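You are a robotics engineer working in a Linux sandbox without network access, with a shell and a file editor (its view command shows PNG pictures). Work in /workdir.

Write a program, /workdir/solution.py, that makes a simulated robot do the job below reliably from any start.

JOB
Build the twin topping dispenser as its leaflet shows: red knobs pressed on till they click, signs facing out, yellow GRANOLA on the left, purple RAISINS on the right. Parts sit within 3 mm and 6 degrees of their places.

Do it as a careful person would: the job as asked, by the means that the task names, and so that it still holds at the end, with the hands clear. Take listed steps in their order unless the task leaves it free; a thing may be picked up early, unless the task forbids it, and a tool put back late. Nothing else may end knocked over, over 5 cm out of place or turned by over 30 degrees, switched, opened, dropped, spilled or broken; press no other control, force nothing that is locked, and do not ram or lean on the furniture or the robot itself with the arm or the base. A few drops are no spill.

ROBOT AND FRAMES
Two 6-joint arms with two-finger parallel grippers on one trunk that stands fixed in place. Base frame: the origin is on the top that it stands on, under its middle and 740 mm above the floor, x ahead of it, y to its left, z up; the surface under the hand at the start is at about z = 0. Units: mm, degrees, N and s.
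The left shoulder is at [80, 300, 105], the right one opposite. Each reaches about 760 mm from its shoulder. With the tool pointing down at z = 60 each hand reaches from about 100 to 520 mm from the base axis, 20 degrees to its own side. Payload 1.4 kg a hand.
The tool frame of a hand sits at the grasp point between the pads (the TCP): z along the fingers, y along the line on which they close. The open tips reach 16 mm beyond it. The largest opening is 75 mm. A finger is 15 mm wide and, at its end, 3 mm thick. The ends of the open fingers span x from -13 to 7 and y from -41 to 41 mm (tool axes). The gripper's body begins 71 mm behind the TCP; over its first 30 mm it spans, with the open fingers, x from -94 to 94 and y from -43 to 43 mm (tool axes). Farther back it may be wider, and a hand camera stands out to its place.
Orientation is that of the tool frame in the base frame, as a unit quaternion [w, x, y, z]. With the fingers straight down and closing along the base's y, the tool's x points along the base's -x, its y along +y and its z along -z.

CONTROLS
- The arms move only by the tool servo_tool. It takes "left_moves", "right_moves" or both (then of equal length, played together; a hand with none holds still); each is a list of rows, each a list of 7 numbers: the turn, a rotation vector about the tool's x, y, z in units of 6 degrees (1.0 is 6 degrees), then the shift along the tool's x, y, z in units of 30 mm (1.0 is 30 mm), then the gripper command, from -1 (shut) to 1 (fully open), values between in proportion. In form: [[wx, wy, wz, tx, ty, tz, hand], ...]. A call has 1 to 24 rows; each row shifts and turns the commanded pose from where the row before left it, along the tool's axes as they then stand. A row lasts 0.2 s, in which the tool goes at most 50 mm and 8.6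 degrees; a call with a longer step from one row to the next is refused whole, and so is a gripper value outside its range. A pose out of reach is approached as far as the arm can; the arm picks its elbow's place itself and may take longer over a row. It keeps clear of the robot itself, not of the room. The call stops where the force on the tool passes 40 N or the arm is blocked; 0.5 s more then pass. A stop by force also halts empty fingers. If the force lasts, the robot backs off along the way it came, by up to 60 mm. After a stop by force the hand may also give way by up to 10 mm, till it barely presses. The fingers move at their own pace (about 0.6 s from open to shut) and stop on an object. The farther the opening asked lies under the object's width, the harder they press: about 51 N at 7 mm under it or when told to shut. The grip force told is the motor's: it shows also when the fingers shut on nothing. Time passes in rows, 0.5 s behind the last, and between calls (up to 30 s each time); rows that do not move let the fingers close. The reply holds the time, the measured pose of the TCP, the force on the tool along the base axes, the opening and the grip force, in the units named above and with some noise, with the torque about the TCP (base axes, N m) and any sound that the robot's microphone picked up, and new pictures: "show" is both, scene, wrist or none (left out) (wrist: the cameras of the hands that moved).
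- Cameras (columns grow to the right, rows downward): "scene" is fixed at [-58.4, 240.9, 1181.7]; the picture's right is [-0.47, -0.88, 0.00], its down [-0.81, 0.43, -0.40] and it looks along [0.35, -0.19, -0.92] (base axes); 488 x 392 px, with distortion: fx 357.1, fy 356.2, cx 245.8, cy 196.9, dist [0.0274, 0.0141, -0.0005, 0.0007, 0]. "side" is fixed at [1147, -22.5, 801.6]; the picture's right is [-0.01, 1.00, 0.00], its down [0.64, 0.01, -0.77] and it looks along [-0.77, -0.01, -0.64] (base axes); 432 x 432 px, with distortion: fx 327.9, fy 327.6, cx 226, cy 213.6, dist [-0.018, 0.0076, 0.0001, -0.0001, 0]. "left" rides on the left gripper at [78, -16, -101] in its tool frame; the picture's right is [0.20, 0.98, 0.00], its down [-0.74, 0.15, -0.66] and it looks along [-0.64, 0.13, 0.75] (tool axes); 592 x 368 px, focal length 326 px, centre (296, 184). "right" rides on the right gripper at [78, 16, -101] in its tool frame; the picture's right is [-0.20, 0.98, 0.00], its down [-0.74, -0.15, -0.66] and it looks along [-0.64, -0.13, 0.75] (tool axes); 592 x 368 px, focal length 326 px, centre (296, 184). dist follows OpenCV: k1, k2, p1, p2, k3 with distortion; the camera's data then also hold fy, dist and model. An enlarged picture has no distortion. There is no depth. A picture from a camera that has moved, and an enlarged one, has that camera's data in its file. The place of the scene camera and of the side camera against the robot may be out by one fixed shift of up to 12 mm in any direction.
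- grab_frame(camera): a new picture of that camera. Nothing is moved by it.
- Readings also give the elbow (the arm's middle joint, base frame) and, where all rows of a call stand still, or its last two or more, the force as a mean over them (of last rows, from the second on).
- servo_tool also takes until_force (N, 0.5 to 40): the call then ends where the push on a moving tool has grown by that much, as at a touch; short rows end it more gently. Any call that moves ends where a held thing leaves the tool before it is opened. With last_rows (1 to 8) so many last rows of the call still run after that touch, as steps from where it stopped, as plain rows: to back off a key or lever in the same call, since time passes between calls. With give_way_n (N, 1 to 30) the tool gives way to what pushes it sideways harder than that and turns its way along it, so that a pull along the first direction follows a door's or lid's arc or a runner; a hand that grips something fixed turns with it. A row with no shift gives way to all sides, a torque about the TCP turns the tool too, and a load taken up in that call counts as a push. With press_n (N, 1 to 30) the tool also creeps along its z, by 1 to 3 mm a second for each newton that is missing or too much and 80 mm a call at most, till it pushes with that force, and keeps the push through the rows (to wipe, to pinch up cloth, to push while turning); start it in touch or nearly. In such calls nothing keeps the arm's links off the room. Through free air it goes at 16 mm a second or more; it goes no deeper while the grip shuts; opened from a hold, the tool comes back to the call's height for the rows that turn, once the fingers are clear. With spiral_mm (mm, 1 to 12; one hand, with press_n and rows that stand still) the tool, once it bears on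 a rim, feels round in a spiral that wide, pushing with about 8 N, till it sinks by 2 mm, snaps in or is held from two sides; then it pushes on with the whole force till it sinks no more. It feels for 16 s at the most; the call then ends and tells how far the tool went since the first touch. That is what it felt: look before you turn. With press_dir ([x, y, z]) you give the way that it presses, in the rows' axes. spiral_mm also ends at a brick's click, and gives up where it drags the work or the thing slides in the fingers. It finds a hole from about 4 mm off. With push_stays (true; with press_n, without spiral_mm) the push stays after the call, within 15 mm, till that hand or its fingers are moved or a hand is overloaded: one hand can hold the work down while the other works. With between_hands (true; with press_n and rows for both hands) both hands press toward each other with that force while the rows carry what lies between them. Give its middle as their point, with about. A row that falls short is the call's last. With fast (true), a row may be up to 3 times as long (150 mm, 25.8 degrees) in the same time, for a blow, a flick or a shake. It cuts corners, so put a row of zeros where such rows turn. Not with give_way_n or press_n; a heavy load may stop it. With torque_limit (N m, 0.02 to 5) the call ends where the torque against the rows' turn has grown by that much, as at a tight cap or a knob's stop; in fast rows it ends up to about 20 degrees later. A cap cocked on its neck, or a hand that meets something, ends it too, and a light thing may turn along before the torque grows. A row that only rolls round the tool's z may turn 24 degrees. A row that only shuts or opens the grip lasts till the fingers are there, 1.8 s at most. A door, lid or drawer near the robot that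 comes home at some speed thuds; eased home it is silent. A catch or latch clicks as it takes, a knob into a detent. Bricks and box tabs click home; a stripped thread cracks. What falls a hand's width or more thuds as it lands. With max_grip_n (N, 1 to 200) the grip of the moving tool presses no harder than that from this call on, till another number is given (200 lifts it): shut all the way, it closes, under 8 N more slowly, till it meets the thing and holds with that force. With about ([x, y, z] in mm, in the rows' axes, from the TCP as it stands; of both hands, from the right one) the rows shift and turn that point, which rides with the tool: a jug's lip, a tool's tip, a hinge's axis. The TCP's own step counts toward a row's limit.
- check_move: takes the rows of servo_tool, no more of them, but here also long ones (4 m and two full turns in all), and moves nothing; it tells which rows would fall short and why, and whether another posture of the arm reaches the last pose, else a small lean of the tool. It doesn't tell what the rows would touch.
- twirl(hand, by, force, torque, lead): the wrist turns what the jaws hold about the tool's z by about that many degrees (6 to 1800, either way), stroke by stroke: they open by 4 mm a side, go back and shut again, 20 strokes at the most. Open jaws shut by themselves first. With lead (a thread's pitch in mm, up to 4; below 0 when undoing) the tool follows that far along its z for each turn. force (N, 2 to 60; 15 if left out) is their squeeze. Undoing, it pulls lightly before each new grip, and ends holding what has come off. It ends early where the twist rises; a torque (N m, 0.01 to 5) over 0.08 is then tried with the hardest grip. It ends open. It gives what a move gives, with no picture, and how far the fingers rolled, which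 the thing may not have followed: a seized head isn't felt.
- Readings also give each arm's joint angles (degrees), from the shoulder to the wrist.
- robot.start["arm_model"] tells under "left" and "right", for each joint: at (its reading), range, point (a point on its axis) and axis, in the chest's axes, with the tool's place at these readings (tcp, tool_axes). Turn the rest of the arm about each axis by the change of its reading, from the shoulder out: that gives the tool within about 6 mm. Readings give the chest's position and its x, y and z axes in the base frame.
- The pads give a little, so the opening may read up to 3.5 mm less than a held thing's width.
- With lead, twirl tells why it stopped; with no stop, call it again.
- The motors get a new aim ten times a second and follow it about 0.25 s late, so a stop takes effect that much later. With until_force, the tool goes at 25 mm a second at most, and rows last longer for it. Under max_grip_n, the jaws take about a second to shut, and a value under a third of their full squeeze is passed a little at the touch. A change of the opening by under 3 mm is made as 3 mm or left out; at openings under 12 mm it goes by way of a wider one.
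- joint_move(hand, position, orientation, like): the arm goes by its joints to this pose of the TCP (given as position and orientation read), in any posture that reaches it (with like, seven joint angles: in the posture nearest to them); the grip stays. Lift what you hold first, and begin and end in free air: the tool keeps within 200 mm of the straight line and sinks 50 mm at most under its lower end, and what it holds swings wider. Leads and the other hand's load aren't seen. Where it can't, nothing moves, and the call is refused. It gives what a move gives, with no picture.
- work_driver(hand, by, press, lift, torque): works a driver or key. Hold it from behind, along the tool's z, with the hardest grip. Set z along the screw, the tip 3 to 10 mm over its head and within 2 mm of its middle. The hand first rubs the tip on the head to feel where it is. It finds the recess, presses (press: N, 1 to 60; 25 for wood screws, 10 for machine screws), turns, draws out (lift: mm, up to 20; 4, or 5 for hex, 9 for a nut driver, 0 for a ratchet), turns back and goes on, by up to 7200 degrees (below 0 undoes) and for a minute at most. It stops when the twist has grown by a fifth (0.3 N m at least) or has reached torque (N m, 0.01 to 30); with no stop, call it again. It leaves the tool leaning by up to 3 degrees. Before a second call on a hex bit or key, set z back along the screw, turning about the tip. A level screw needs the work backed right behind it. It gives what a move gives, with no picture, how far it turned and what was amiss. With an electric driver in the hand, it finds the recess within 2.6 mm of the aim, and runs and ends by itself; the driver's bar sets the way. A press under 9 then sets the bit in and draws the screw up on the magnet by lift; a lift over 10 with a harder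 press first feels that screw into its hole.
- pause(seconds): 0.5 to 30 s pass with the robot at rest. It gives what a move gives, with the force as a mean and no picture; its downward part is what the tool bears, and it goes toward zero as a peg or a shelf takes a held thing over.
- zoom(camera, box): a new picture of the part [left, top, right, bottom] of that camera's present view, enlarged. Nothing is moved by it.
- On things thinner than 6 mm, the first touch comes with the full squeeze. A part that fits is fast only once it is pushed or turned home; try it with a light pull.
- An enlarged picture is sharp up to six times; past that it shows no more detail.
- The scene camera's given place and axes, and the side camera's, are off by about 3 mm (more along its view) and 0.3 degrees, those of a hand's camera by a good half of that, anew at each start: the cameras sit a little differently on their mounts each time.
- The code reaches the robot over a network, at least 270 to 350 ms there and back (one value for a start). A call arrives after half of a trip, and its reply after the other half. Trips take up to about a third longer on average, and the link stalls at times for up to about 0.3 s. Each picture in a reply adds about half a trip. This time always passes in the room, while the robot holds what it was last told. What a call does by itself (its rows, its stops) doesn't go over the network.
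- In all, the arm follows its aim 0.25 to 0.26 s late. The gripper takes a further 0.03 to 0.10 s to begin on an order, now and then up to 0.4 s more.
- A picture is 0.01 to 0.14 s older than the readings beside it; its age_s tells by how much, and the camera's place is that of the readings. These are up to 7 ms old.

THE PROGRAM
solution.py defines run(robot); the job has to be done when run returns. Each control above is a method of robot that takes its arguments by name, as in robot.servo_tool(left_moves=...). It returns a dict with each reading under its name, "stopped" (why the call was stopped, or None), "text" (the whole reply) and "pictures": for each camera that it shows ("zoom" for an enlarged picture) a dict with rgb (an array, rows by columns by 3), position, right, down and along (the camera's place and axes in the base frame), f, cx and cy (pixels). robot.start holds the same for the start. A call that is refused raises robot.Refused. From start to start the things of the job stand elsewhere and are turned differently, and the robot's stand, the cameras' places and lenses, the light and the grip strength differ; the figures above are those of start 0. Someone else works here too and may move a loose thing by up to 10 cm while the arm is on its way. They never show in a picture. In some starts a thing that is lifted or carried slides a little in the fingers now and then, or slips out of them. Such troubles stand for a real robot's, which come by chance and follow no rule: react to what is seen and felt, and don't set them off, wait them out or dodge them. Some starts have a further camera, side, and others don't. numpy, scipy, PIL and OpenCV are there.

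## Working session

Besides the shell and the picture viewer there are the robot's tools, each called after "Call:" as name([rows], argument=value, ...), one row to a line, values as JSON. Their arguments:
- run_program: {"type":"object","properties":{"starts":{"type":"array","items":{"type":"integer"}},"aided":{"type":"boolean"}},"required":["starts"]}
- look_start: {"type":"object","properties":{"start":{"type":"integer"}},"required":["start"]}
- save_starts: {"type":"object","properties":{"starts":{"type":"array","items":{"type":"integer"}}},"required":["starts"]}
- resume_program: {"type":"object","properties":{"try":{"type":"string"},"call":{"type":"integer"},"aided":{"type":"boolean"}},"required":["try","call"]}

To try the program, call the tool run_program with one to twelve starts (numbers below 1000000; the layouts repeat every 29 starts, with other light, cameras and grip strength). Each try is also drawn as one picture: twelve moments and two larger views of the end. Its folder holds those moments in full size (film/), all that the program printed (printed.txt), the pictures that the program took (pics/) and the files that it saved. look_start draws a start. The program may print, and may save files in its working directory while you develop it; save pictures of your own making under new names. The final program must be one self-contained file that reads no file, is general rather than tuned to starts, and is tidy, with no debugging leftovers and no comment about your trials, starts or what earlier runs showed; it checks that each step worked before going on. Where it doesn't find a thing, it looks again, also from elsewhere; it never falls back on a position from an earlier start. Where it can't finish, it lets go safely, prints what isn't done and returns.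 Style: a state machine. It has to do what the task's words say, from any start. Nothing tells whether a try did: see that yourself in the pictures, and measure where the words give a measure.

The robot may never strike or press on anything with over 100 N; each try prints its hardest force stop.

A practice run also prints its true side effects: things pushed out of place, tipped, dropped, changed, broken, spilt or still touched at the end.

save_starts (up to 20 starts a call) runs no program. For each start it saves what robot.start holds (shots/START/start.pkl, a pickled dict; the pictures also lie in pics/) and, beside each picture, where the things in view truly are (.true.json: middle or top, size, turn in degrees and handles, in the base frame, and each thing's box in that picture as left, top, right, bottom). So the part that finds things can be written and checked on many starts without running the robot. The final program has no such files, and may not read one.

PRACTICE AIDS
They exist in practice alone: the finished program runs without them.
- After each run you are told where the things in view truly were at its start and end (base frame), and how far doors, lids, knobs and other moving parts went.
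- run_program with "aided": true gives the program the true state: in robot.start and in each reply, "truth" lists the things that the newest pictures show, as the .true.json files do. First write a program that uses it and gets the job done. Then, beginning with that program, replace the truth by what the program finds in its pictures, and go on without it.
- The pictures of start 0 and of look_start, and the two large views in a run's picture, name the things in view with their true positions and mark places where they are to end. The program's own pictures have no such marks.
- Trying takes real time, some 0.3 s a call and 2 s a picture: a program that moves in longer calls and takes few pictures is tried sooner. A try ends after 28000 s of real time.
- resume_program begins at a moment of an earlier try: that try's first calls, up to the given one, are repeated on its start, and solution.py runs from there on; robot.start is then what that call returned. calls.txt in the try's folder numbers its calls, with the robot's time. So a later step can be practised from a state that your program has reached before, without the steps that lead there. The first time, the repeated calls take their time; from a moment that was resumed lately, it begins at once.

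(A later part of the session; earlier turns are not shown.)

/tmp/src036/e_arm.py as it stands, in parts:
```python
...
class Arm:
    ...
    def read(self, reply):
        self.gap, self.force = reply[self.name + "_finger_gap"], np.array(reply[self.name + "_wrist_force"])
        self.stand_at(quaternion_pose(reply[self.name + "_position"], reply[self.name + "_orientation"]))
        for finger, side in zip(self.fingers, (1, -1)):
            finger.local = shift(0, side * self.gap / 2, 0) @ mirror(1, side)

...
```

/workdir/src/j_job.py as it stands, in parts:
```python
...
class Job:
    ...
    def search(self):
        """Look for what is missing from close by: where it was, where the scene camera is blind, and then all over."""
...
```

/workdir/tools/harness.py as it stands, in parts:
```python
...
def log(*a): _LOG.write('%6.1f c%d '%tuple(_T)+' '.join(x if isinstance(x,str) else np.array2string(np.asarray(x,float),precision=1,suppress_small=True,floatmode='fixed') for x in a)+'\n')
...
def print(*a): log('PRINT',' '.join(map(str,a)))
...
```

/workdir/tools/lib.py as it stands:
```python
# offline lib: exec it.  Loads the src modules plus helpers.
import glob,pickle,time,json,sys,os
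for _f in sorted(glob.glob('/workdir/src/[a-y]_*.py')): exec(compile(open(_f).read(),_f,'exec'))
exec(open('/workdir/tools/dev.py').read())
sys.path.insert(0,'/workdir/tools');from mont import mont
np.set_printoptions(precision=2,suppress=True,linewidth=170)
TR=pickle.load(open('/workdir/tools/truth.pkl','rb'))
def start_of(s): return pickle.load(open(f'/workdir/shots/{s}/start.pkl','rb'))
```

```bash
cd /workdir && cat tools/dev.py | head -250; cat tools/mk.sh tools/fn.sh tools/sm.sh; ls tools
```

```text
# ---- development helpers (not in the final program)
import pickle,time
TRUE_KIND={'dispenser stand':'stand','catch pan':'pan','black chute':'chute','wheel housing':'housing','paddle wheel':'wheel','clear hopper':'hopper','granola sign':'granola','raisins sign':'raisins','hopper cover':'cover','red knob':'knob'}
TRUE_OFF={'pan':(0,8.5,0),'wheel':(0,10.5,20.6),'hopper':(0,4,0),'granola':(0,0,4),'raisins':(0,0,4)}
def truth_poses(truth):
    out=[]
    for t in truth:
        k=TRUE_KIND.get(t['name'])
        if k is None: continue
        T=flat(t['centre'][0],t['centre'][1],t['yaw']);out.append((k,T@shift(TRUE_OFF.get(k,(0,0,0)))))
        if k=='granola': out.append(('rack',T@shift(0,26,0)))
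    return out
def unpng(p): return dict(p,rgb=cv2.imdecode(p['rgb'],1)) if p['rgb'].ndim<3 else p
def png(p): return dict(p,rgb=cv2.imencode('.png',p['rgb'])[1])
def draw(view,things,hiders=None,scale=1,gain=1.,gap=5):
    im=(255*(view.rgb[...,::-1]/255.)**(1/gain)).astype(np.uint8)
    im=cv2.resize(im,None,fx=scale,fy=scale,interpolation=cv2.INTER_CUBIC if scale>=1 else cv2.INTER_AREA)
    for t in things:
        i=visible_edges(view,t,things if hiders is None else hiders,gap/scale)
        for u,v in (view.project(apply(t.pose,t.shape.points[i]))[0]+.5)*scale:
            if 0<=u<im.shape[1] and 0<=v<im.shape[0]: im[int(v),int(u)]=(0,255,255) if t.shape.tint else (255,0,255)
    return im
#!/bin/bash
# dev build: tools/mk.sh "conf dict" [experiment.py]
cd /workdir; echo "${1:-{\}}" > tools/conf.txt; cat src/[a-y]_*.py tools/dev.py tools/harness.py $2 > solution.py; python -m py_compile solution.py
L () 
{ 
    grep -v "END" runs/$1/log.txt | awk -v a=$2 -v b=$3 '$1>=a && $1<=b' | grep -v "${4:-  mv }" | cut -c1-${5:-150} | sed 's/  */ /g'
}
#!/bin/bash
# sm.sh run : summary (prints, sounds, stops, crashes) of each log
for d in /workdir/runs/$1*; do echo "--- $(basename $d) $(tail -1 <(grep -v ' END \|RSS' $d/log.txt) | cut -c1-60)"; grep "PRINT\|PHANTOM\|FORGET\|HEARD\|STOP\|CRASH\|TIMEUP\|Error" $d/log.txt | grep -v "PRINT [a-z]* \[" | sed 's/PRINT //;s/HEARD heard://;s/  */ /g;s/\.[0-9] c[0-9]*//' | cut -c1-110 | head -${2:-40} | tr '\n' '|'; echo; done
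all29.sh
armdata.pkl
build.sh
c1.py
conf.txt
dev.py
dims.json
fake.py
fall.py
fn.sh
harness.py
ld.py
lib.py
lk.py
mk.sh
mont.py
pv.py
sm.sh
sub.py
t1.py
t2.py
t3.py
t4.py
t5.py
t6.py
t7.py
t8.py
t9.py
tl.sh
truth.pkl
w1.py
w2.py
w3.py
w4.py
x1.py
x2.py
x3.py
x4.py
x5.py
```

```bash
cd /workdir && cat tools/harness.py; cat tools/build.sh; cat tools/fake.py | head -120
```

```text
# ---- development harness: logging, overlays, state pickles, resume
import io,os,sys,traceback
_LOG=open('log.txt','w',buffering=1);_T=[0.,0]
def log(*a): _LOG.write('%6.1f c%d '%tuple(_T)+' '.join(x if isinstance(x,str) else np.array2string(np.asarray(x,float),precision=1,suppress_small=True,floatmode='fixed') for x in a)+'\n')
_print=print
def print(*a): log('PRINT',' '.join(map(str,a)))
_call=Rig.call
class TimeUp(BaseException): pass
_reply=[None];_truth=[]
_lim=[1800.,time.time(),None]
def _call2(s,control,**k):
    if _lim[2] is None: _lim[2]=_T[0] if _T[0] else s.robot.start['t']
    if _T[0]-_lim[2]>_lim[0] or time.time()-_lim[1]>1.6*_lim[0]+200: raise TimeUp()
    r=_call(s,control,**k);_T[0]=r.get('t',_T[0]);_T[1]+=1;_reply[0]=r
    if r.get('truth'): _truth.append(r['truth']);del _truth[:-60]
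    if r.get('stopped'): log('STOP',r['stopped'])
    if control=='servo_tool' and 'out of reach' in r['text'] or control=='check_move' and 'fall short: row' in r['text']: log('TEXT',' | '.join(l for l in r['text'].split('\n') if 'reach' in l or 'short' in l)[:400])
    for w in('heard','slid','slip'):
        for l in r['text'].split('\n'):
            if w in l and not l.startswith('stopped'): log('HEARD',l[:200]);break
    if control=='servo_tool':
        for h,a in s.arms.items():
            if h+'_moves' in k: _last[h]=len(k[h+'_moves'])
    return r
_last={};Rig.call=_call2
def _lag(a):
    g=a.reading_at(a.goal);return np.r_[rotvec(g@inv(a.reading)),g[:3,3]-a.reading[:3,3]]
_moves=[];_play=Rig.play
def _play2(s,paths,**k):
    q0={a:a.q for a in paths};r=_play(s,paths,**k)
    for a,p in paths.items(): _moves.append((a.name,len(p),q0[a],a.goal,a.q,inverse(inv(a.shoulder)@a.aim),a.heading,a.trim,_lag(a),a.stray(),a.load is not None,_job[0].state.__name__ if _job[0] else ''))
    for a,p in paths.items(): log('   mv',a.name[0],'n%d'%len(p),'lag',_lag(a),'F',a.force,'gap %.1f'%a.gap)
    return r
Rig.play=_play2
_study=Sight.study;_n=[0];_job=[None]
def _study2(s,views,suspect=None):
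    _n[0]+=1;names={id(c):n for n,c in s.rig.cameras.items()}
    data=[(names[id(v.camera)],cv2.imencode('.jpg',v.rgb,[1,97,cv2.IMWRITE_JPEG_SAMPLING_FACTOR,cv2.IMWRITE_JPEG_SAMPLING_FACTOR_444])[1],v.f,v.centre+.5) for v in views]
    _job[0].looked=(data,suspect);save_job(_job[0],'look%03d.pkl'%_n[0]);_job[0].looked=None
    t0=time.process_time();L=suspect.local if suspect else None
    fit,ch=_study(s,views,suspect)
    if ch is not None: log("  CHANGE",twist(ch))
    log('  look%d'%_n[0],'+'.join(names[id(v.camera)][:2] for v in views),'%.1fs'%(time.process_time()-t0),*(['d',twist(inv(L)@suspect.local),'*%d/%.2f'%(fit.seen[suspect],fit.support[suspect])] if suspect else []),' '.join('%s %d/%.2f'%(t.kind.name[:3],fit.seen[t],fit.support[t]) for t in fit.things if fit.seen[t]>25 and t is not suspect and (fit.support[t]<.36 or t.kind.name=='stand')))
    return fit,ch
Sight.study=_study2
_pan=Rig.panorama
def _pan2(s,*a):
    v=_pan(s,*a)
    if not os.path.exists('pano.pkl') and _T[1]<30: pickle.dump(dict(pic=png(dict(rgb=v.rgb,f=v.f,cx=v.centre[0]+.5,cy=v.centre[1]+.5)),start=dict(s.robot.start),q={h:a.q for h,a in s.arms.items()}),open('pano.pkl','wb'))
    return v
Rig.panorama=_pan2
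_note=Job.note
def _note2(s,e):
    if not isinstance(e,Setback): log('CRASH',traceback.format_exc()[-900:]);_conf['crashes']=_conf.get('crashes',0)+1
    if _conf.get('crashes',0)>2: raise TimeUp()
    _note(s,e)
Job.note=_note2
_miss=Job.miss
def _miss2(s,o):
    m=_miss(s,o);t=s.move.thing;P=t.kind.twin(s.place(o),t.pose);R=s.bench.stand.pose[:3,:3]
    log('  miss',o,'%.2f'%m,np.r_[rotvec(t.pose@inv(P))@R,(t.pose-P)[:3,3]@R],true_rel(s,t) if _truth else '');return m
Job.miss=_miss2
def true_of(thing,back=4,within=40):
    for ts in _truth[::-1][:back]:
        c=[t for t in ts if TRUE_KIND.get(t['name'])==thing.kind.name and norm(t['centre']-thing.middle)<within]
        if c: return min(c,key=lambda t:norm(t['centre']-thing.middle))
def true_rel(job,thing):
    b=job.bench.base_of(thing.kind,job.station) or job.bench.stand;t,B=true_of(thing),true_of(b,20)
    if not t or not B: return 'T?'
    R=job.bench.stand.pose[:3,:3];d=((t['centre']-np.array(B['centre']))-(thing.middle-b.middle))@R
    return 'Terr %s tilt %s/%s yaw %.0f/%.0f'%(d.round(1),t['tilt'],B['tilt'],wrap(t['yaw']-yaw_of(thing.pose),90),wrap(B['yaw']-yaw_of(b.pose),90))
def true_seat(job,thing):
    t,S=true_of(thing),true_of(job.bench.stand,20)
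    if not t or not S: return 'TRUE ?'
    T=flat(*S['centre'][:2],S['yaw']);N=T@shift(STATIONS[job.station if thing.station is None else thing.station],0,0)@thing.kind.seat
    return 'TRUE %s yaw %.0f tilt %.0f'%(((t['centre']-apply(N,thing.shape.middle))@T[:3,:3]).round(1),wrap(t['yaw']-S['yaw'],90),t['tilt'])
_judge=Job.judge
def _judge2(s,thing):
    S=s.bench.seat(thing.kind,thing.station);log('PRINT',thing.kind.name,'%d:'%thing.station,twist(inv(S)@thing.kind.twin(thing.pose,S)),true_seat(s,thing) if _truth else '')
    return _judge(s,thing)
Job.judge=_judge2
_accept=Sight.accept
def _accept2(s,fit):
    new=[t for t in fit.things if not t.proven and fit.seen[t]>10]
    if new: log('  proof',' '.join('%s%s %d/%.2f'%(t.kind.name[:3],'' if not _truth or t.kind.name in('rack','leaflet') or true_of(t,60,15) else '?',fit.seen[t],fit.support[t]) for t in new))
    return _accept(s,fit)
Sight.accept=_accept2
_add=Sight.add
def _add2(s,kind,pose):
    _add(s,kind,pose);t=s.bench.things[-1];log('  ADD',kind.name,t.middle,'%.2f'%_worth.get(pose.tobytes(),0),'' if not _truth or kind.name in('rack','leaflet','knob') or true_of(t,60,25) else 'PHANTOM?')
Sight.add=_add2
_au=Sight.audit
def _au2(s,v,t):
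    p=t.pose;_au(s,v,t)
    if apart(p,t.pose)[1]>45 or apart(p,t.pose)[0]>45: log('PRINT TURNED',t.kind.name,t.middle,t.votes-t.votes[0])
Sight.audit=_au2
_fs=Sight.follow_stand
def _fs2(s,fit):
    p=[t.pose for t in s.bench.all('stand')];r=_fs(s,fit)
    if r is not fit: log('  FOLLOW','%.2f>%.2f'%(fit.support[s.bench.stand],r.support[s.bench.stand]),apart(p[0],s.bench.stand.pose))
    return r
Sight.follow_stand=_fs2
_cc=Sight.cross_check
def _cc2(s,v,t):
    p=t.middle;r=_cc(s,v,t)
    if r: log('  CROSS',t.kind.name,t.middle-p)
    return r
Sight.cross_check=_cc2
_rate=Sight.rate;_worth={}
def _rate2(s,*a):
    w,p=_rate(s,*a);_worth[p.tobytes()]=w
    if len(a)>4: log('  RATE',a[1].name,'%.2f'%w)
    return w,p
Sight.rate=_rate2
_forget=Sight.forget
def _forget2(s,t): log('  FORGET',t.kind.name,t.middle);_forget(s,t)
Sight.forget=_forget2
_letter=Sight.lettering
def _letter2(s,view,sign):
    r=_letter(s,view,sign);t=true_of(sign)
    log('  LETTER',str(r),'yaw %.0f true %s'%(yaw_of(sign.pose),t and t['yaw']));return r
Sight.lettering=_letter2
def save_job(job,path):
    class P(pickle.Pickler):
        def persistent_id(s,o):
            if o is job.rig.robot: return 'robot'
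            if isinstance(o,Site): return 'N' if path.startswith('look') else None
            if isinstance(o,Kind): return 'K'+o.name
            if isinstance(o,Shape): return 'S'+next((n for n,k in job.bench.kinds.items() if k.shape is o),'')
            if isinstance(o,type) and o.__name__ in globals() and globals()[o.__name__] is o: return 'C'+o.__name__
            if o is job.bench.chart.distances: return 'N'
            if o is job.bench.chart.cells:
                if _chart[0] is not o: _chart[:]=o,os.path.abspath('chart%d.npz'%_T[1]);np.savez_compressed(_chart[1],cells=o)
                return 'H'+_chart[1]
    job.sight.views,vs=[],job.sight.views;job.sight.overview,ov=None,job.sight.overview
    old=job.state;job.state=old.__name__ if old else None;tr=job.__dict__.pop('trouble',None)
    with open(path,'wb') as f: P(f).dump(job.__dict__ and (job,_T[1]))
    job.state=old;job.trouble=tr;job.sight.views=vs;job.sight.overview=ov
_chart=[None,None];_KF=[]
def load_job(robot,path):
    if not _KF: _KF.extend((make_kinds(),finger_shape()))
    K,F=_KF;ch=[]
    class U(pickle.Unpickler):
        def persistent_load(s,i):
            if i=='robot': return robot
            if i=='N': return None
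            if i[0]=='H': ch.append(i[1:]);return None
            return K[i[1:]] if i[0]=='K' else globals()[i[1:]] if i[0]=='C' else K[i[1:]].shape if i[1:] else F
    job,n=U(open(path,'rb')).load();job.state=getattr(job,job.state) if job.state else None;_T[1]=n
    for k,v in dict(weight=0,presses=0,misreads=0,hold=None,mishaps=0,fumbles=0,blind_spots=[],reviews=0,snaps=np.inf).items(): job.__dict__.setdefault(k,v)
    job.rig.__dict__.setdefault('snaps',0);job.sight.views=[];job.sight.overview=None;job.sight.__dict__.setdefault('phantoms',[])
    for t in job.bench.things+job.bench.lost: t.__dict__.setdefault('proven',True);t.__dict__.setdefault('votes',0);t.__dict__.setdefault('handled',True);t.__dict__.setdefault('looks',t.kind.looks);t.__dict__.setdefault('fell',False);t.__dict__.setdefault('tumbled',False);t.__dict__.setdefault('stuck',False);t.__dict__.setdefault('unread',t.kind.name in SIGNS)
    for a in job.rig.arms.values(): a.__dict__.setdefault('adrift',False)
    if not isinstance(job.bench.chart,Chart): job.bench.chart=Chart(job.rig.cameras['scene'])
    if ch:
        z=np.load(ch[0]);c=job.bench.chart
        if 'cells' in z: c.cells=z['cells'];_chart[:]=c.cells,ch[0]
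        else:
            v=View(dict(rgb=np.zeros((8,8,3),np.uint8),f=float(z['f']),cx=z['c'][0]+.5,cy=z['c'][1]+.5),job.rig.cameras['scene'])
            grid=np.dstack([np.moveaxis(np.indices(c.SIZE),0,-1)*c.CELL+c.LOW,np.zeros(c.SIZE)]);c.cells=cv2.remap(np.uint8(np.where(z['d']>0,1,2)),np.float32(v.project(grid)[0]),None,cv2.INTER_NEAREST,borderValue=2)
            for a in job.rig.arms.values(): a.trim=np.zeros(6)
        c.measure()
    return job
def _reduce(self,protocol): return _new,(type(self),),self.__dict__
def _new(c): return c.__new__(c)
def report(job):
    b=job.bench
    if not b.all('stand'): return
    for t in b.things:
        if t.station is not None:
            N=b.stand.pose@shift(STATIONS[t.station],0,0)@t.kind.seat;P=t.kind.twin(t.pose,N)
            log('END',t.kind.name,str(t.station),(P[:3,3]-N[:3,3])@b.stand.pose[:3,:3],'%.1f'%apart(P,N)[1])
def drive(job,until=lambda:False):
    while job.state and not until():
        m=job.move;name=job.state.__name__
        log('==',name,*([m.thing.kind.name,m.arm.name,'st %s'%job.station,'relay' if m.target.station is None else '','cost %.1f w %.0f'%(m.cost,m.width),m.way[0],m.way[-1]] if m and name not in('choose','survey','finish','search','read_signs','review','confirm') else []),'cpu %.0f'%time.process_time())
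        if name in('choose','line_up','carry','release','brace','press','insert'): save_job(job,'job%d.pkl'%_T[1])
        if name=='choose' and job.open_seats() and job.open_seats()[0][0]==_conf.get('stop'): break
        job.step()
        if time.time()-_lim[1]>1.6*_lim[0]+200: raise TimeUp()
def truth(*names):
    for t in _reply[0].get('truth') or []:
        if any(n in t['name'] for n in names): log('TRUTH',t['name'],t['centre'],'yaw %s tilt %s'%(t['yaw'],t['tilt']),*[k+str(v) for k,v in t.items() if k not in('name','centre','yaw','tilt','size','box','foot_top_z')])
def snap(job,name,cam,points=None):
    cv2.imwrite(name+'.png',job.rig.view(cam,points).rgb[...,::-1])
_conf={}
def run(robot):
    _conf.update(eval(open('/workdir/tools/conf.txt').read()));conf=_conf
    resume=conf.get('resume') if robot.start['t']>0 else None
    if isinstance(resume,list): resume=min(resume,key=lambda p:abs(p[0]-robot.start['t']))[1]
    globals()['STEPS']=tuple(s for s in STEPS if s[0] not in conf.get('skip',()))
    if robot.start.get('truth'): _truth.append(robot.start['truth'])
    job=load_job(robot,resume) if resume else Job(robot)
    _job[0]=job;_lim[:]=conf.get('tmax',1800),time.time(),robot.start['t'];_T[0]=robot.start['t'];_reply[0]=robot.start
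    try:
        if 'experiment' in globals(): experiment(job)
        else: drive(job)
    except TimeUp:
        log('TIMEUP');_print('TIMEUP')
    except Exception:
        log('CRASH',traceback.format_exc());_print(traceback.format_exc()[-600:])
    pickle.dump(_moves,open('moves.pkl','wb'));save_job(job,'job_end.pkl');report(job)
    log('RSS %d MB'%(__import__('resource').getrusage(0).ru_maxrss/1024))
    _print('placed',sum(t.station is not None for t in job.bench.things),'cpu %.0f'%time.process_time(),'calls',_T[1])
#!/bin/bash
cat "$@" > /workdir/solution.py
# fake.py "layouts" [skip kinds...] : run the state machine on an ideal robot with perfect sight
exec(open('/workdir/tools/lib.py').read())
import traceback
from scipy.spatial.transform import Rotation as Rot
_K=make_kinds();make_kinds=lambda:_K
FRICTION=FRICTION*.01
for _k in _K.values(): _k.weight=0
VERB=os.environ.get('V')
class Fake:
    class Refused(Exception): pass
    def __init__(s,n):
        s.start=start_of(n);s.t=0;s.T={h:quaternion_pose(s.start[h+'_position'],s.start[h+'_orientation']) for h in SIDE};s.gap={h:75. for h in SIDE}
    def reply(s,text=''):
        r=dict(text=text,stopped=None)
        for h in SIDE:
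            x,y,z,w=Rot.from_matrix(s.T[h][:3,:3]).as_quat();r.update({h+'_position':s.T[h][:3,3].copy(),h+'_orientation':[w,x,y,z],h+'_finger_gap':s.gap[h],h+'_wrist_force':[0,0,0]})
        return r
    def check_move(s,**k):
        for rows in k.values(): assert len(rows)<=24 and np.isfinite(rows).all()
        return s.reply()
    def servo_tool(s,**k):
        for h in SIDE:
            rows=k.get(h+'_moves')
            if rows:
                assert len(rows)<=24 and np.isfinite(rows).all()
                for r in rows:
                    assert norm(r[:3])*6<=8.6 and norm(r[3:6])*30<=50 and abs(r[6])<=1
                    s.T[h]=s.T[h]@untwist(np.r_[np.multiply(r[:3],6),np.multiply(r[3:6],30)])
                a=s.job.rig.arms[h];s.gap[h]=(rows[-1][6]+1)*37.5
                if s.gap[h]==0 and (a.load or s.job.state.__name__=='grasp'): s.gap[h]=max(s.job.move.width-1,2.)
                n=len(rows)
        s.t+=n*.2+.9
        return s.reply('heard: snap' if s.job.state.__name__=='press' else '')
class F:
    def evidence(s,t): return 99
Sight.look=lambda s,*a,**k:F()
Sight.lettering=lambda s,v,t:(-1,20)
Sight.reconsider=lambda s,v,t:setattr(t,'fell',False);Sight.convinces=lambda s,t:True;Rig.view=lambda *a:None
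def survey(job):
    b=job.bench
    for arm in job.arms:
        goal=outward(arm,ASIDE if arm.load is None else HOME)
        if norm(arm.goal-goal)>1: job.travel(arm,goal)
    if not b.things:
        for k,T in truth_poses(TR[job.n]): job.sight.add(b.kinds[k],T)
        y=(b.all('cover')[0].pose[1,3]+b.all('cover')[1].pose[1,3])/2;job.sight.add(b.kinds['leaflet'],flat(558,y,-90))
        ys=[t.middle[1] for t in b.things];c=b.chart;g=np.moveaxis(np.indices(c.SIZE),0,-1)*c.CELL+c.LOW
        c.cells=np.uint8(np.where((g[...,0]<760)&(g[...,0]>-60)&(g[...,1]>min(ys)-110)&(g[...,1]<max(ys)+110),1,2));c.measure()
        while 'knob' in job.sight.missing():
            t=Thing(b.kinds['knob'],np.eye(4));sp=min(b.free_spots(t),key=lambda p:norm(p-(200,min(ys)+150)));job.sight.add(t.kind,flat(*sp,0))
        for t in b.things: t.proven=True
        for arm in job.arms: job.travel(arm,outward(arm,HOME))
    for t in b.lost[:]: job.sight.add(t.kind,flat(*t.pose[:2,3],yaw_of(t.pose))@t.kind.rests[0]);t.proven=True
    if job.carrier: return job.carry if job.fumbles<3 else job.lay_aside
    return job.choose
Job.survey=survey
_print=print;out=[]
def print(*a):
    t=' '.join(map(str,a))
    if not re.match(r'\w+ \d: \[|lettering',t): out.append('<'+t+'>')
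_note=Job.note
def note(s,e):
    if not isinstance(e,Setback): _print(traceback.format_exc()[-700:]);raise SystemExit
    _note(s,e)
Job.note=note
def simulate(n):
    r=Fake(n);job=r.job=Job(r);job.n=n;job.sight.views=[None];t0=time.process_time();out.clear()
    while job.state:
        name=job.state.__name__;m=job.move
        if VERB: _print(name,m and (m.thing.kind.name,m.arm.name,job.station,round(m.cost,1)))
        if name in('release','leave_knob','set_down','shove'): out.append(dict(release='',leave_knob='' if job.hold else 'U',set_down='R',shove='P')[name]+m.thing.kind.name[:3]+m.arm.name[0].upper()+'%.0f'%m.cost)
        if name=='recover': pickle.dump(([(t.kind.name,t.pose,t.station) for t in job.bench.things]),open('/tmp/fake%d.pkl'%n,'wb'))
        job.step()
    _print(n,'t%d cpu%d'%(r.t,time.process_time()-t0),' '.join(k for k,_ in itertools.groupby(out))[:900],flush=True)
if __name__=='__main__':
    STEPS=tuple(s for s in STEPS if s[0] not in sys.argv[2:])
    for n in eval(sys.argv[1]): simulate(n)
```

```bash
cd /workdir && . tools/fn.sh; grep -n "insert\|press\|brace\|withdraw\|HEARD\|STOP\|PRINT" runs/036_start88/log.txt | grep -i -v "^.*look" | awk '{$1="";print}' | cut -c1-140 | sed -n 1,200p | awk '$1>900' | head -90
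```

```text
 996.0 c677 == insert knob left st 0 cost 0.1 w 42 [ 0.0 -32.0 0.0] [ 0.0 -4.0 0.0] cpu 124
 c683 == brace knob left st 0 cost 0.1 w 42 [ 0.0 -32.0 0.0] [ 0.0 -4.0 0.0] cpu 124
 c696 == press knob left st 0 cost 0.1 w 42 [ 0.0 -32.0 0.0] [ 0.0 -4.0 0.0] cpu 126
 c714 == brace knob left st 0 cost 0.1 w 42 [ 0.0 -32.0 0.0] [ 0.0 -4.0 0.0] cpu 126
 c727 == press knob left st 0 cost 0.1 w 42 [ 0.0 -32.0 0.0] [ 0.0 -4.0 0.0] cpu 127
 c760 == brace knob left st 0 cost 0.1 w 42 [ 0.0 -32.0 0.0] [ 0.0 -4.0 0.0] cpu 129
 c770 == press knob left st 0 cost 0.1 w 42 [ 0.0 -32.0 0.0] [ 0.0 -4.0 0.0] cpu 129
 c796 == withdraw knob left st 0 cost 0.1 w 42 [ 0.0 -32.0 0.0] [ 0.0 -4.0 0.0] cpu 130
 c797 PRINT withdraw: the knob doesn't go in
 c841 == insert knob left st 0 cost 0.2 w 42 [ 0.0 -32.0 0.0] [ 0.0 -4.0 0.0] cpu 135
 c845 == brace knob left st 0 cost 0.2 w 42 [ 0.0 -32.0 0.0] [ 0.0 -4.0 0.0] cpu 135
 c856 == press knob left st 0 cost 0.2 w 42 [ 0.0 -32.0 0.0] [ 0.0 -4.0 0.0] cpu 136
 c868 HEARD heard: snap
 c934 == insert knob right st 1 cost 1.1 w 42 [ 0.0 -32.0 0.0] [ 0.0 -4.0 0.0] cpu 157
 c936 == brace knob right st 1 cost 1.1 w 42 [ 0.0 -32.0 0.0] [ 0.0 -4.0 0.0] cpu 157
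 c948 == press knob right st 1 cost 1.1 w 42 [ 0.0 -32.0 0.0] [ 0.0 -4.0 0.0] cpu 158
 c956 HEARD heard: snap
 c1026 PRINT TURNED hopper [ 610.8 -628.4 53.1] [ 0.0 -29.7 -46.4 -45.8]
 c1058 == insert hopper right st 0 cost 1.4 w 4 [ 0.0 0.0 34.0] [0.0 0.0 0.0] cpu 188
 c1066 PRINT hopper 0: [ 0.2 -0.3 -0.1 0.0 0.4 0.2] TRUE [ 0.1 0.6 -0.6] yaw 1 tilt 0
 c1125 == insert hopper right st 1 cost 2.2 w 4 [ 0.0 0.0 34.0] [0.0 0.0 0.0] cpu 200
 c1132 PRINT hopper 1: [ 0.0 -0.1 0.3 -0.8 0.0 0.1] TRUE [-0.8 -0.8 -0.6] yaw 1 tilt 0
 c1172 == insert raisins right st 1 cost 4.3 w 5 [ 0.0 -11.0 42.0] [ 0.0 0.6 20.0] cpu 207
 c1183 PRINT raisins 1: [ 0.4 0.2 -0.5 -0.9 -0.1 -0.1] TRUE [-0.2 -0. 0. ] yaw 1 tilt 0
 c1237 == insert granola right st 0 cost 2.1 w 5 [ 0.0 -11.0 42.0] [ 0.0 0.6 20.0] cpu 216
 c1243 == withdraw granola right st 0 cost 2.1 w 5 [ 0.0 -11.0 42.0] [ 0.0 0.6 20.0] cpu 217
 c1253 == insert granola right st 0 cost 2.1 w 5 [ 0.0 -11.0 42.0] [ 0.0 0.6 20.0] cpu 218
 c1265 PRINT granola 0: [ 1.0 -0.2 -0.4 1.2 -0.9 -1.1] TRUE [1.7 0.4 0. ] yaw 1 tilt 0
 c1292 == insert cover right st 0 cost 0.0 w 24 [ 0.0 0.0 24.0] [0.0 0.0 0.0] cpu 224
 c1301 PRINT cover 0: [ 0.0 -0.1 -0.0 0.1 0.3 -0.2] TRUE [-0.1 0.7 -1.1] yaw 1 tilt 0
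 c1332 == insert cover right st 1 cost 1.8 w 24 [ 0.0 0.0 24.0] [0.0 0.0 0.0] cpu 228
 c1339 PRINT cover 1: [-0.0 -0.3 0.2 -0.9 -0.3 0.1] TRUE [-0.9 -0.7 -1.1] yaw 1 tilt 0
 c1347 PRINT pan 0: [ 0.8 -0.7 -0.5 0.8 -0.8 0.6] TRUE [-0.1 -0.7 0.5] yaw 1 tilt 0
 c1355 PRINT pan 0: [-0.5 0.2 0.6 5.1 -4.4 2.3] TRUE [-0.1 -0.7 0.5] yaw 1 tilt 0
 c1383 == insert pan right st 0 cost 2.0 w 28 [120.0 -25.0 40.0] [0.0 1.5 0.7] cpu 240
 c1394 PRINT pan 0: [ 0.1 0.5 -0.2 -0.9 -0.2 -0.2] TRUE [-0.1 -0.7 0.5] yaw 0 tilt 0
```

```bash
cd /workdir && cat > /tmp/k1.py <<'E'
import glob,re
for d in sorted(glob.glob('/workdir/runs/03[156]_*')):
    L=open(d+'/log.txt').read().split('\n')
    for i,l in enumerate(L):
        if '== insert knob' in l:
            j=i+1;mv=[]
            while '==' not in L[j]: 
                if ' mv ' in L[j]: mv.append(L[j])
                j+=1
            nxt=L[j].split('==')[1].split()[0]
            k=j+1;res='?';np_=0;F=0
            while k<len(L):
                if '== press' in L[k]: np_+=1
                if 'HEARD' in L[k] and 'snap' in L[k]: res='snap';break
                if '==' in L[k] and not re.search('== (press|brace)',L[k]): res='FAIL';break
                if np_ and ' mv '+l.split()[5][0] in L[k]:
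                    f=[float(x) for x in re.search(r'F \[(.*?)\]',L[k])[1].split()];F=max(F,sum(x*x for x in f)**.5)
                k+=1
            miss=[x for x in L[i-3:i] if 'miss' in x]
            def lg(m):
                a=[float(x) for x in re.search(r'lag \[(.*?)\]',m)[1].split()][3:];f=[float(x) for x in re.search(r'F \[(.*?)\]',m)[1].split()]
                return '%.1f/%.0f'%(sum(x*x for x in a)**.5,sum(x*x for x in f)**.5)
            print(d[-11:],l.split()[0],l.split()[5][0],nxt,res,'n%d F%.0f'%(np_,F),' '.join(lg(m) for m in mv),re.sub(' +',' ',miss[-1].split(']',1)[1])[:45] if miss else '')
E
python /tmp/k1.py
```

```text
031_start33 851.2 l brace snap n1 F17 1.9/2 0.5/2 0.5/6  0.27 [-0.1 -0.0 -0.0 0.4 -0.4 0.1]
031_start33 1006.0 r brace snap n1 F14 1.2/1 0.9/6  0.56 [-0.2 0.0 -0.2 0.2 -0.3 -0.7]
031_start36 870.8 r brace FAIL n1 F33 0.8/3 1.9/1 0.4/2  0.43 [ 0.3 0.0 0.2 -0.1 0.3 0.6]
031_start38 838.1 r brace snap n1 F16 1.1/1 1.7/1 1.0/4  0.51 [-0.3 0.0 -0.1 0.0 -0.4 0.5]
031_start46 1094.8 l brace snap n1 F18 1.5/1 0.7/0 1.2/2 1.3/1 1.5/6 1.0/3  0.19 [-0.1 -0.0 0.2 -0.2 -0.1 0.2]
031_start46 1244.7 r brace snap n1 F16 1.8/3 0.6/2 0.9/2  0.33 [-0.1 -0.0 -0.1 -0.0 -0.2 0.4]
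031_start49 742.6 l brace snap n1 F13 1.5/2 0.7/0 0.8/2  0.53 [ 1.0 0.0 -0.6 -0.3 -1.7 0.4]
031_start49 856.1 r brace snap n1 F14 2.4/1 0.3/1 0.9/2  0.12 [-0.1 -0.0 -0.3 -0.0 0.4 -0.1]
031_start54 653.5 l brace snap n1 F24 1.8/3 0.4/3 0.9/3  0.34 [-0.3 0.0 0.1 -0.4 0.2 -0.4]
031_start54 780.9 l brace snap n1 F30 0.7/2 0.6/1  0.56 [ 0.2 -0.0 0.4 0.3 -0.8 0.7]
035_start29 625.0 l brace snap n1 F11 0.8/1 0.9/1  0.19 [-0.1 -0.0 0.1 -0.2 -0.4 -0.1] Terr [-0
035_start29 720.5 r brace snap n1 F11 1.4/2 1.1/4 0.6/2  0.40 [-0.3 -0.0 0.1 0.5 0.1 -0.5] T?
035_start33 817.8 l brace snap n1 F16 0.9/3 1.4/2 0.9/2  0.35 [-0.0 -0.0 0.1 -0.5 -0.8 0.3] Terr [-0.
035_start33 970.3 r brace snap n1 F16 1.0/3 1.3/3 0.9/2  0.33 [ 0.0 0.0 -0.1 0.0 -0.6 -0.4] T?
035_start36 1646.2 l brace snap n1 F15 1.0/1 0.8/0  0.41 [-0.2 0.0 -0.2 -0.5 -0.4 -0.4] Terr [-0
035_start36 1803.2 l brace snap n1 F18 1.4/1 2.2/2 0.8/3  0.53 [ 0.2 -0.0 -0.1 -0.4 -0.6 -0.6] T?
035_start38 899.7 r brace snap n1 F18 1.3/2 0.9/2 1.4/4 1.5/2 0.8/3  0.27 [ 0.0 -0.0 0.0 -0.3 0.1 -0.1] Terr [-0.
035_start38 1075.1 r brace snap n1 F19 1.4/2 1.4/1 1.1/2  0.16 [ 0.1 0.0 0.0 0.2 -0.2 0.2] T?
035_start41 924.9 r brace snap n1 F17 0.6/2 0.3/2  0.30 [ 0.1 -0.0 -0.1 -0.4 0.3 0.3] T?
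035_start41 1084.4 r brace snap n1 F19 0.7/2 0.3/2  0.47 [ 0.3 0.0 -0.0 -0.6 1.0 -0.2] Terr [-0.
035_start46 902.4 l brace snap n1 F18 0.7/2 0.7/2  0.48 [-0.0 -0.0 -0.1 -0.6 -0.1 -0.1] T?
035_start46 1040.2 r brace snap n1 F19 1.2/2 1.4/4 0.9/1  0.38 [-0.2 0.0 0.1 0.3 -0.2 0.4] Terr [ 0.1 
035_start54 685.0 l brace snap n1 F12 0.7/3 0.8/2  0.52 [-0.1 -0.0 0.1 -0.7 0.1 -0.2] Terr [-0.
035_start54 777.2 l brace snap n1 F17 0.9/1 1.3/3 1.6/1 2.1/3 1.8/3  0.41 [ 0.3 -0.0 0.2 -0.4 -0.0 -0.4] T?
035_start59 900.8 r brace snap n1 F17 0.6/2 0.8/1  0.48 [-0.2 0.0 -0.2 0.6 0.0 -0.1] T?
035_start59 1047.8 l brace FAIL n3 F19 3.1/4 3.1/6 1.6/2 1.2/1  0.71 [ 0.2 -0.0 0.1 0.9 0.4 0.6] Terr [-0.7 
036_start32 1296.9 l brace snap n1 F15 0.8/2 0.8/1  0.27 [-0.1 0.0 -0.0 0.3 -0.4 0.2] Terr [ 0.3
036_start32 1472.2 l brace snap n1 F16 1.3/2 1.0/3 0.7/1  0.33 [-0.2 0.0 0.1 0.4 -1.1 0.2] T?
036_start34 763.7 r brace snap n1 F16 1.3/1 0.5/1 1.0/1  0.41 [ 0.1 0.0 -0.1 -0.2 -0.7 -0.5] T?
036_start34 853.3 r brace snap n1 F10 0.7/2 0.4/1  0.38 [ 0.2 -0.0 -0.1 0.0 -0.6 0.5] Terr [-0.
036_start35 772.9 r brace snap n1 F19 0.6/1 1.2/2  0.32 [-0.1 0.0 -0.1 -0.4 -1.0 -0.2] T?
036_start35 922.9 r brace snap n1 F18 0.5/2 0.8/2  0.21 [ 0.0 0.0 -0.1 -0.2 -0.5 -0.1] Terr [-0
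036_start37 706.6 r brace snap n1 F12 1.7/2 2.3/4 1.7/1 1.0/1  0.21 [-0.2 -0.0 0.0 -0.2 -0.8 -0.0] T?
036_start37 807.2 l brace snap n1 F14 1.5/2 0.5/1 0.3/2  0.50 [-0.0 0.0 -0.0 -0.6 0.8 -0.5] Terr [ 0.
036_start44 698.1 l brace snap n1 F18 0.4/1 1.2/2  0.60 [-0.3 0.0 0.1 -0.5 0.8 -0.8] Terr [ 0.3
036_start44 799.9 l brace snap n1 F16 1.0/4 2.7/2 0.7/3  0.25 [-0.2 0.0 -0.6 0.3 0.1 0.1] T?
036_start51 1038.7 r brace snap n1 F17 1.4/2 1.7/2 1.1/4  0.35 [ 0.0 -0.0 0.1 0.3 1.3 -0.1] Terr [ 0.9
036_start51 1198.8 l brace snap n1 F16 1.4/2 1.1/1 1.6/3 0.9/2  0.64 [ 0.0 0.0 -0.1 -0.3 -0.3 0.8] T?
036_start88 755.0 l brace FAIL n1 F28 3.1/6 3.6/5 8.8/10 3.8/2 1.9/2 1.2/3  0.73 [ 0.1 -0.0 -0.2 0.9 -0.0 0.0] Terr [-0.
036_start88 996.0 l brace FAIL n3 F37 5.0/5 5.0/4 6.7/12 7.2/3 6.4/10 6.1/12  0.51 [-0.2 0.0 0.1 -0.3 0.1 -0.7] Terr [-1.2
036_start88 1207.4 l brace snap n1 F19 1.5/1 1.5/6 1.2/3 1.0/2  0.13 [0.1 0.0 0.1 0.1 0.1 0.1] Terr [-1.4 -0
036_start88 1351.6 r brace snap n1 F12 0.6/1 0.8/1  0.35 [-0.0 -0.0 0.1 -0.1 0.1 -0.5] T?
```

```bash
cd /workdir && . tools/fn.sh; L 036_start88 700 775 "xxxx" 170 | tail -48; echo; L 036_start88 975 1015 xxxx 170 | tail -24; echo; L 035_start59 1030 1062 xxxx 170 | tail -22
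```

```text
 708.1 c495 mv l n47 lag [ 0.1 0.1 -0.3 0.1 -1.5 1.2] F [-0.8 -1.2 -3.7] gap 40.8
 716.2 c497 mv r n32 lag [ 0.3 -0.0 0.1 1.0 0.1 -1.2] F [-2.5 -2.9 4.5] gap 54.1
 716.2 c506 == carry knob left st 1 cost 0.2 w 42 [ 0.0 -32.0 0.0] [ 0.0 -4.0 0.0] cpu 83
 716.2 c507 look99 le 0.1s d [-0.1 0.0 -0.0 0.0 -0.1 0.3] *59/0.46 
 732.8 c510 mv l n44 lag [ 0.5 -0.1 0.4 1.7 -0.9 -2.4] F [-1.4 3.3 0.3] gap 40.6
 733.8 c511 mv l n1 lag [ 0.1 0.2 -0.2 -0.9 -0.6 -0.1] F [-1.2 2.2 -0.7] gap 40.6
 733.8 c512 look100 le 0.1s d [-0.1 0.4 0.1 -0.4 0.0 -0.2] *57/0.53 sta 26/0.68
 737.0 c513 mv l n9 lag [ 0.0 0.4 -0.2 -0.6 -0.9 0.5] F [ 1.5 -3.7 -1.0] gap 40.6
 737.0 c513 == line_up knob left st 1 cost 0.6 w 42 [ 0.0 -32.0 0.0] [ 0.0 -4.0 0.0] cpu 84
 738.0 c514 mv l n1 lag [-0.1 0.4 -0.1 -2.3 -0.5 0.3] F [-0.1 -0.6 0.3] gap 40.6
 738.0 c517 look101 le+si+sc 0.4s d [-0.2 -0.5 0.1 0.6 0.0 -0.6] *115/0.54 sta 795/0.62
 738.0 c517 miss [ 0.0 -32.0 0.0] 1.78 [ 0.4 0.0 0.1 -2.3 -0.3 -0.1] Terr [-0.9 -0.3 0.2] tilt 91/90 yaw -4/-1
 738.0 c517 == line_up knob left st 1 cost 0.6 w 42 [ 0.0 -32.0 0.0] [ 0.0 -4.0 0.0] cpu 84
 741.4 c518 mv l n4 lag [-0.1 0.2 -0.4 -1.2 -0.2 0.0] F [-1.4 3.0 0.0] gap 40.6
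 742.4 c519 mv l n1 lag [ 0.1 0.1 0.1 -0.0 0.2 -0.4] F [ 0.6 -0.1 0.4] gap 40.6
 742.4 c522 look102 le+si+sc 0.4s d [-0.2 -0.2 0.1 0.3 -0.0 -0.2] *113/0.51 sta 900/0.59
 742.4 c522 miss [ 0.0 -18.0 0.0] 1.68 [ 0.5 0.0 0.1 -2.2 -0.5 0.3] Terr [-0.4 -0.1 -0.2] tilt 91/90 yaw -3/-1
 745.2 c523 mv l n1 lag [ 0.2 0.0 -0.1 -1.4 0.1 0.4] F [ 1.3 0.6 -3.2] gap 40.6
 746.3 c524 mv l n1 lag [-0.1 0.1 -0.0 -0.0 0.5 1.0] F [ 1.0 -1.1 -3.0] gap 40.6
 747.3 c525 mv l n1 lag [-0.2 -0.0 -0.0 0.1 -0.9 0.8] F [ 0.6 -2.0 -1.1] gap 40.6
 747.3 c528 look103 le+si+sc 0.4s d [-0.2 0.0 0.0 0.0 -0.1 -0.1] *112/0.53 sta 904/0.59
 747.3 c528 miss [ 0.0 -18.0 0.0] 1.00 [-0.0 -0.0 -0.2 0.9 -0.7 -1.3] Terr [-0.4 -0.8 0.3] tilt 90/90 yaw -0/-1
 750.1 c529 mv l n1 lag [-0.4 -0.3 0.2 0.6 0.2 1.3] F [ 1.5 -3.5 -2.3] gap 40.6
 751.2 c530 mv l n1 lag [ 0.0 0.2 -0.2 -1.4 -1.1 0.2] F [-0.5 0.3 -3.8] gap 40.6
 752.2 c531 mv l n1 lag [-0.0 -0.1 0.1 0.5 0.9 -1.2] F [-0.9 0.1 -0.9] gap 40.6
 752.2 c534 look104 le+si+sc 0.4s d [-0.2 0.0 0.0 0.1 -0.0 -0.1] *114/0.54 sta 901/0.60
 752.2 c534 miss [ 0.0 -18.0 0.0] 1.51 [ 0.2 0.0 -0.2 -0.2 0.4 2.0] Terr [-0.4 -1. 0.1] tilt 90/90 yaw -1/-1
 755.0 c535 mv l n1 lag [ 0.1 -0.1 -0.0 0.8 0.6 -0.1] F [ 1.1 -0.6 -1.7] gap 40.6
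 755.0 c538 look105 le+si+sc 0.5s d [-0.1 0.0 0.0 -0.0 -0.1 -0.0] *113/0.55 sta 902/0.60
 755.0 c538 miss [ 0.0 -18.0 0.0] 0.73 [ 0.1 -0.0 -0.2 0.9 -0.0 0.0] Terr [-0.5 -0.5 -0. ] tilt 90/90 yaw -0/-1
 755.0 c538 == insert knob left st 1 cost 0.6 w 42 [ 0.0 -32.0 0.0] [ 0.0 -4.0 0.0] cpu 86
 758.3 c539 mv l n3 lag [ 0.3 0.1 0.3 0.2 -1.4 -2.8] F [-1.8 5.4 1.6] gap 40.6
 759.3 c540 mv l n1 lag [ 0.3 0.1 0.3 0.2 -1.3 -3.4] F [0.3 4.6 1.4] gap 40.6
 760.7 c541 mv l n3 lag [ 0.7 0.3 0.7 -0.2 -5.0 -7.2] F [-0.9 9.3 2.2] gap 40.6
 761.7 c542 mv l n1 lag [ 0.1 0.0 -0.2 1.2 3.6 0.4] F [ 0.1 -2.0 1.0] gap 40.6
 762.7 c543 mv l n1 lag [ 0.2 0.1 -0.3 0.2 1.5 1.2] F [ 1.9 -1.5 0.1] gap 40.6
 763.7 c544 mv l n1 lag [ 0.1 -0.2 -0.3 -0.4 0.8 0.8] F [ 0.2 -2.5 1.2] gap 40.6
 763.7 c544 == brace knob left st 1 cost 0.6 w 42 [ 0.0 -32.0 0.0] [ 0.0 -4.0 0.0] cpu 86
 763.7 c545 TEXT right hand would fall short: row 24 (row 24: the arm would meet the robot's body; short by 54.0 mm and 14.0 degrees; no clear posture reaches the last po
 771.2 c548 mv r n25 lag [-0.3 -0.0 -0.0 1.1 -2.1 -0.1] F [ 0.0 -1.0 0.6] gap 0.0
 772.2 c549 mv r n1 lag [-0.1 -0.1 -0.0 -1.0 0.9 0.5] F [-0.5 0.7 -1.7] gap 0.0
 772.2 c550 look106 ri 0.2s d [ 0.0 -0.0 -0.0 -0.0 -0.0 0.0] *256/0.63 
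 774.6 c551 mv r n5 lag [ 0.5 0.2 -0.4 0.1 0.0 -2.0] F [-0.6 -1.3 4.4] gap 0.0

 988.0 c667 miss [ 0.0 -18.0 0.0] 1.29 [-0.2 0.0 -0.0 -0.8 -0.3 1.6] Terr [-0.8 -1.3 -0.5] tilt 90/90 yaw -1/-1
 990.9 c668 mv l n1 lag [ 0.2 -0.2 0.1 0.9 1.0 0.4] F [-1.6 4.0 -0.2] gap 40.6
 991.9 c669 mv l n1 lag [-0.6 -0.1 -0.2 -0.6 -1.5 1.6] F [ 2.4 -3.7 -0.3] gap 40.6
 993.0 c670 mv l n1 lag [ 0.1 0.1 0.1 -0.8 -0.1 0.5] F [ 1.4 -1.7 -0.9] gap 40.6
 993.0 c673 look115 le+sc+ri 0.6s d [ 0.1 -0.1 0.1 0.1 0.0 0.1] *148/0.54 sta 315/0.66
 993.0 c673 miss [ 0.0 -18.0 0.0] 0.85 [-0.2 -0.0 -0.3 0.7 0.1 -1.1] Terr [-1.2 -1.6 0.1] tilt 90/90 yaw -1/-1
 996.0 c674 mv l n1 lag [ 0.1 0.0 -0.3 -0.0 0.8 -0.3] F [ 1.6 -2.6 1.2] gap 40.6
 996.0 c677 look116 le+sc+ri 0.5s d [ 0.1 -0.1 0.0 0.0 0.0 0.1] *148/0.56 sta 313/0.65
 996.0 c677 miss [ 0.0 -18.0 0.0] 0.51 [-0.2 0.0 0.1 -0.3 0.1 -0.7] Terr [-1.2 -0.7 -0.3] tilt 90/90 yaw 0/-1
 996.0 c677 == insert knob left st 0 cost 0.1 w 42 [ 0.0 -32.0 0.0] [ 0.0 -4.0 0.0] cpu 124
 999.6 c678 mv l n4 lag [ 0.1 0.4 -0.2 -0.9 -2.0 -4.5] F [-1.7 4.3 0.0] gap 40.6
1000.6 c679 mv l n1 lag [-0.1 0.1 -0.0 -1.0 -1.7 -4.6] F [-0.6 4.0 -0.1] gap 40.6
1002.0 c680 mv l n3 lag [-1.2 -0.6 -0.8 -2.7 -6.0 -1.5] F [-3.8 11.0 -0.9] gap 40.6
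1003.0 c681 mv l n1 lag [-0.6 -0.2 -0.8 -4.0 -5.7 1.8] F [2.5 1.0 2.0] gap 40.6
1004.0 c682 mv l n1 lag [-0.5 -0.2 -0.7 -4.2 -4.8 0.4] F [-1.9 9.4 1.8] gap 40.6
1005.0 c683 mv l n1 lag [-0.4 -0.1 -0.6 -4.4 -3.8 -1.7] F [-2.5 11.9 1.8] gap 40.6
1005.0 c683 == brace knob left st 0 cost 0.1 w 42 [ 0.0 -32.0 0.0] [ 0.0 -4.0 0.0] cpu 124
1007.9 c685 mv r n8 lag [-0.7 -0.5 -0.1 1.5 -3.3 1.6] F [-3.6 1.9 -1.0] gap 0.0
1008.9 c686 mv r n1 lag [ 0.5 0.6 -0.3 -1.2 0.7 -2.4] F [ 2.0 -0.2 0.5] gap 0.0
1008.9 c687 CHANGE [-0.0 -0.0 0.1 2.1 0.4 0.0]
1008.9 c687 look117 ri 0.2s d [ 0.0 -0.0 -0.1 -0.0 -0.0 0.0] *18/0.63 whe 196/0.27 hou 101/0.35
1008.9 c689 look118 ri+si+sc 0.6s d [ 0.0 -0.0 0.1 -0.3 0.2 0.0] *778/0.52 whe 277/0.28 whe 110/0.36 hou 184/0.34
1012.9 c690 mv r n5 lag [ 0.3 0.7 -0.1 -2.3 0.7 -2.0] F [ 0.3 -1.4 -0.1] gap 0.0
1014.8 c692 mv r n4 lag [ -1.6 2.8 0.3 -6.3 -6.0 -17.8] F [-3.0 1.1 7.3] gap 0.0

1037.1 c677 mv l n4 lag [ 0.2 0.2 -0.1 -0.1 2.7 -0.8] F [1.1 2.3 0.4] gap 40.8
1038.3 c678 mv l n1 lag [-0.1 -0.2 -0.2 -1.7 0.7 0.8] F [ 0.8 -5.6 -1.0] gap 40.8
1039.4 c679 mv l n1 lag [-0.1 -0.1 0.4 1.7 1.2 2.6] F [ 0.3 -0.9 0.2] gap 40.8
1039.4 c682 look136 le+si+sc 0.4s d [ 0.1 0.0 0.0 0.0 0.0 -0.0] *100/0.54 sta 757/0.60
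1039.4 c682 miss [ 0.0 -18.0 0.0] 2.39 [ 0.0 -0.0 -0.3 0.8 1.2 -3.1] Terr [-0.6 -0.7 0.3] tilt 90/90 yaw -0/-0
1042.5 c683 mv l n1 lag [ 0.1 -0.1 0.3 -0.6 0.5 1.9] F [-0.3 1.3 -1.0] gap 40.8
1043.5 c684 mv l n1 lag [ 0.1 -0.1 -0.2 0.8 0.5 1.5] F [ 0.1 1.9 -1.1] gap 40.8
1044.7 c685 mv l n1 lag [ 0.3 -0.0 -0.1 -0.1 -0.2 -0.2] F [ 0.2 -0.7 -1.1] gap 40.8
1044.7 c688 look137 le+si+sc 0.4s d [ 0.0 -0.1 0.1 0.1 0.0 -0.0] *99/0.54 sta 734/0.60
1044.7 c688 miss [ 0.0 -18.0 0.0] 0.73 [ 0.2 -0.0 0.1 0.9 0.4 0.5] Terr [-0.7 -0.9 -0.3] tilt 90/90 yaw -1/-0
1047.8 c689 mv l n1 lag [ 0.1 -0.1 -0.0 -0.1 -0.6 0.1] F [-0.9 0.0 -0.6] gap 40.8
1047.8 c692 look138 le+si+sc 0.4s d [ 0.0 0.0 0.1 0.0 0.0 -0.1] *99/0.54 sta 733/0.59
1047.8 c692 miss [ 0.0 -18.0 0.0] 0.71 [ 0.2 -0.0 0.1 0.9 0.4 0.6] Terr [-0.7 -0.9 -0.3] tilt 90/90 yaw -1/-0
1047.8 c692 == insert knob left st 1 cost 0.8 w 42 [ 0.0 -32.0 0.0] [ 0.0 -4.0 0.0] cpu 98
1051.5 c693 mv l n4 lag [ 0.1 0.2 -0.1 0.0 -1.6 -2.6] F [-0.5 3.6 1.4] gap 40.8
1052.6 c694 mv l n1 lag [-0.1 0.0 -0.1 -0.3 -1.4 -2.8] F [-2.0 5.4 0.9] gap 40.8
1054.1 c695 mv l n3 lag [-0.1 0.0 -0.2 -1.3 -0.0 -0.9] F [-0.3 1.1 -1.1] gap 40.8
1055.2 c696 mv l n1 lag [-0.1 0.0 0.0 0.9 0.7 -0.3] F [-0.3 1.0 0.9] gap 40.8
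1055.2 c696 == brace knob left st 1 cost 0.8 w 42 [ 0.0 -32.0 0.0] [ 0.0 -4.0 0.0] cpu 98
1055.2 c696 == press knob left st 1 cost 0.8 w 42 [ 0.0 -32.0 0.0] [ 0.0 -4.0 0.0] cpu 98
1058.0 c698 mv l n6 lag [ 4.3 1.6 -1.8 -9.3 2.7 -26.7] F [0.3 2.3 4.1] gap 40.8
1060.1 c700 mv l n4 lag [ 6.1 2.8 -3.8 -20.3 2.2 -41.1] F [1.0 8.2 3.6] gap 40.8
```

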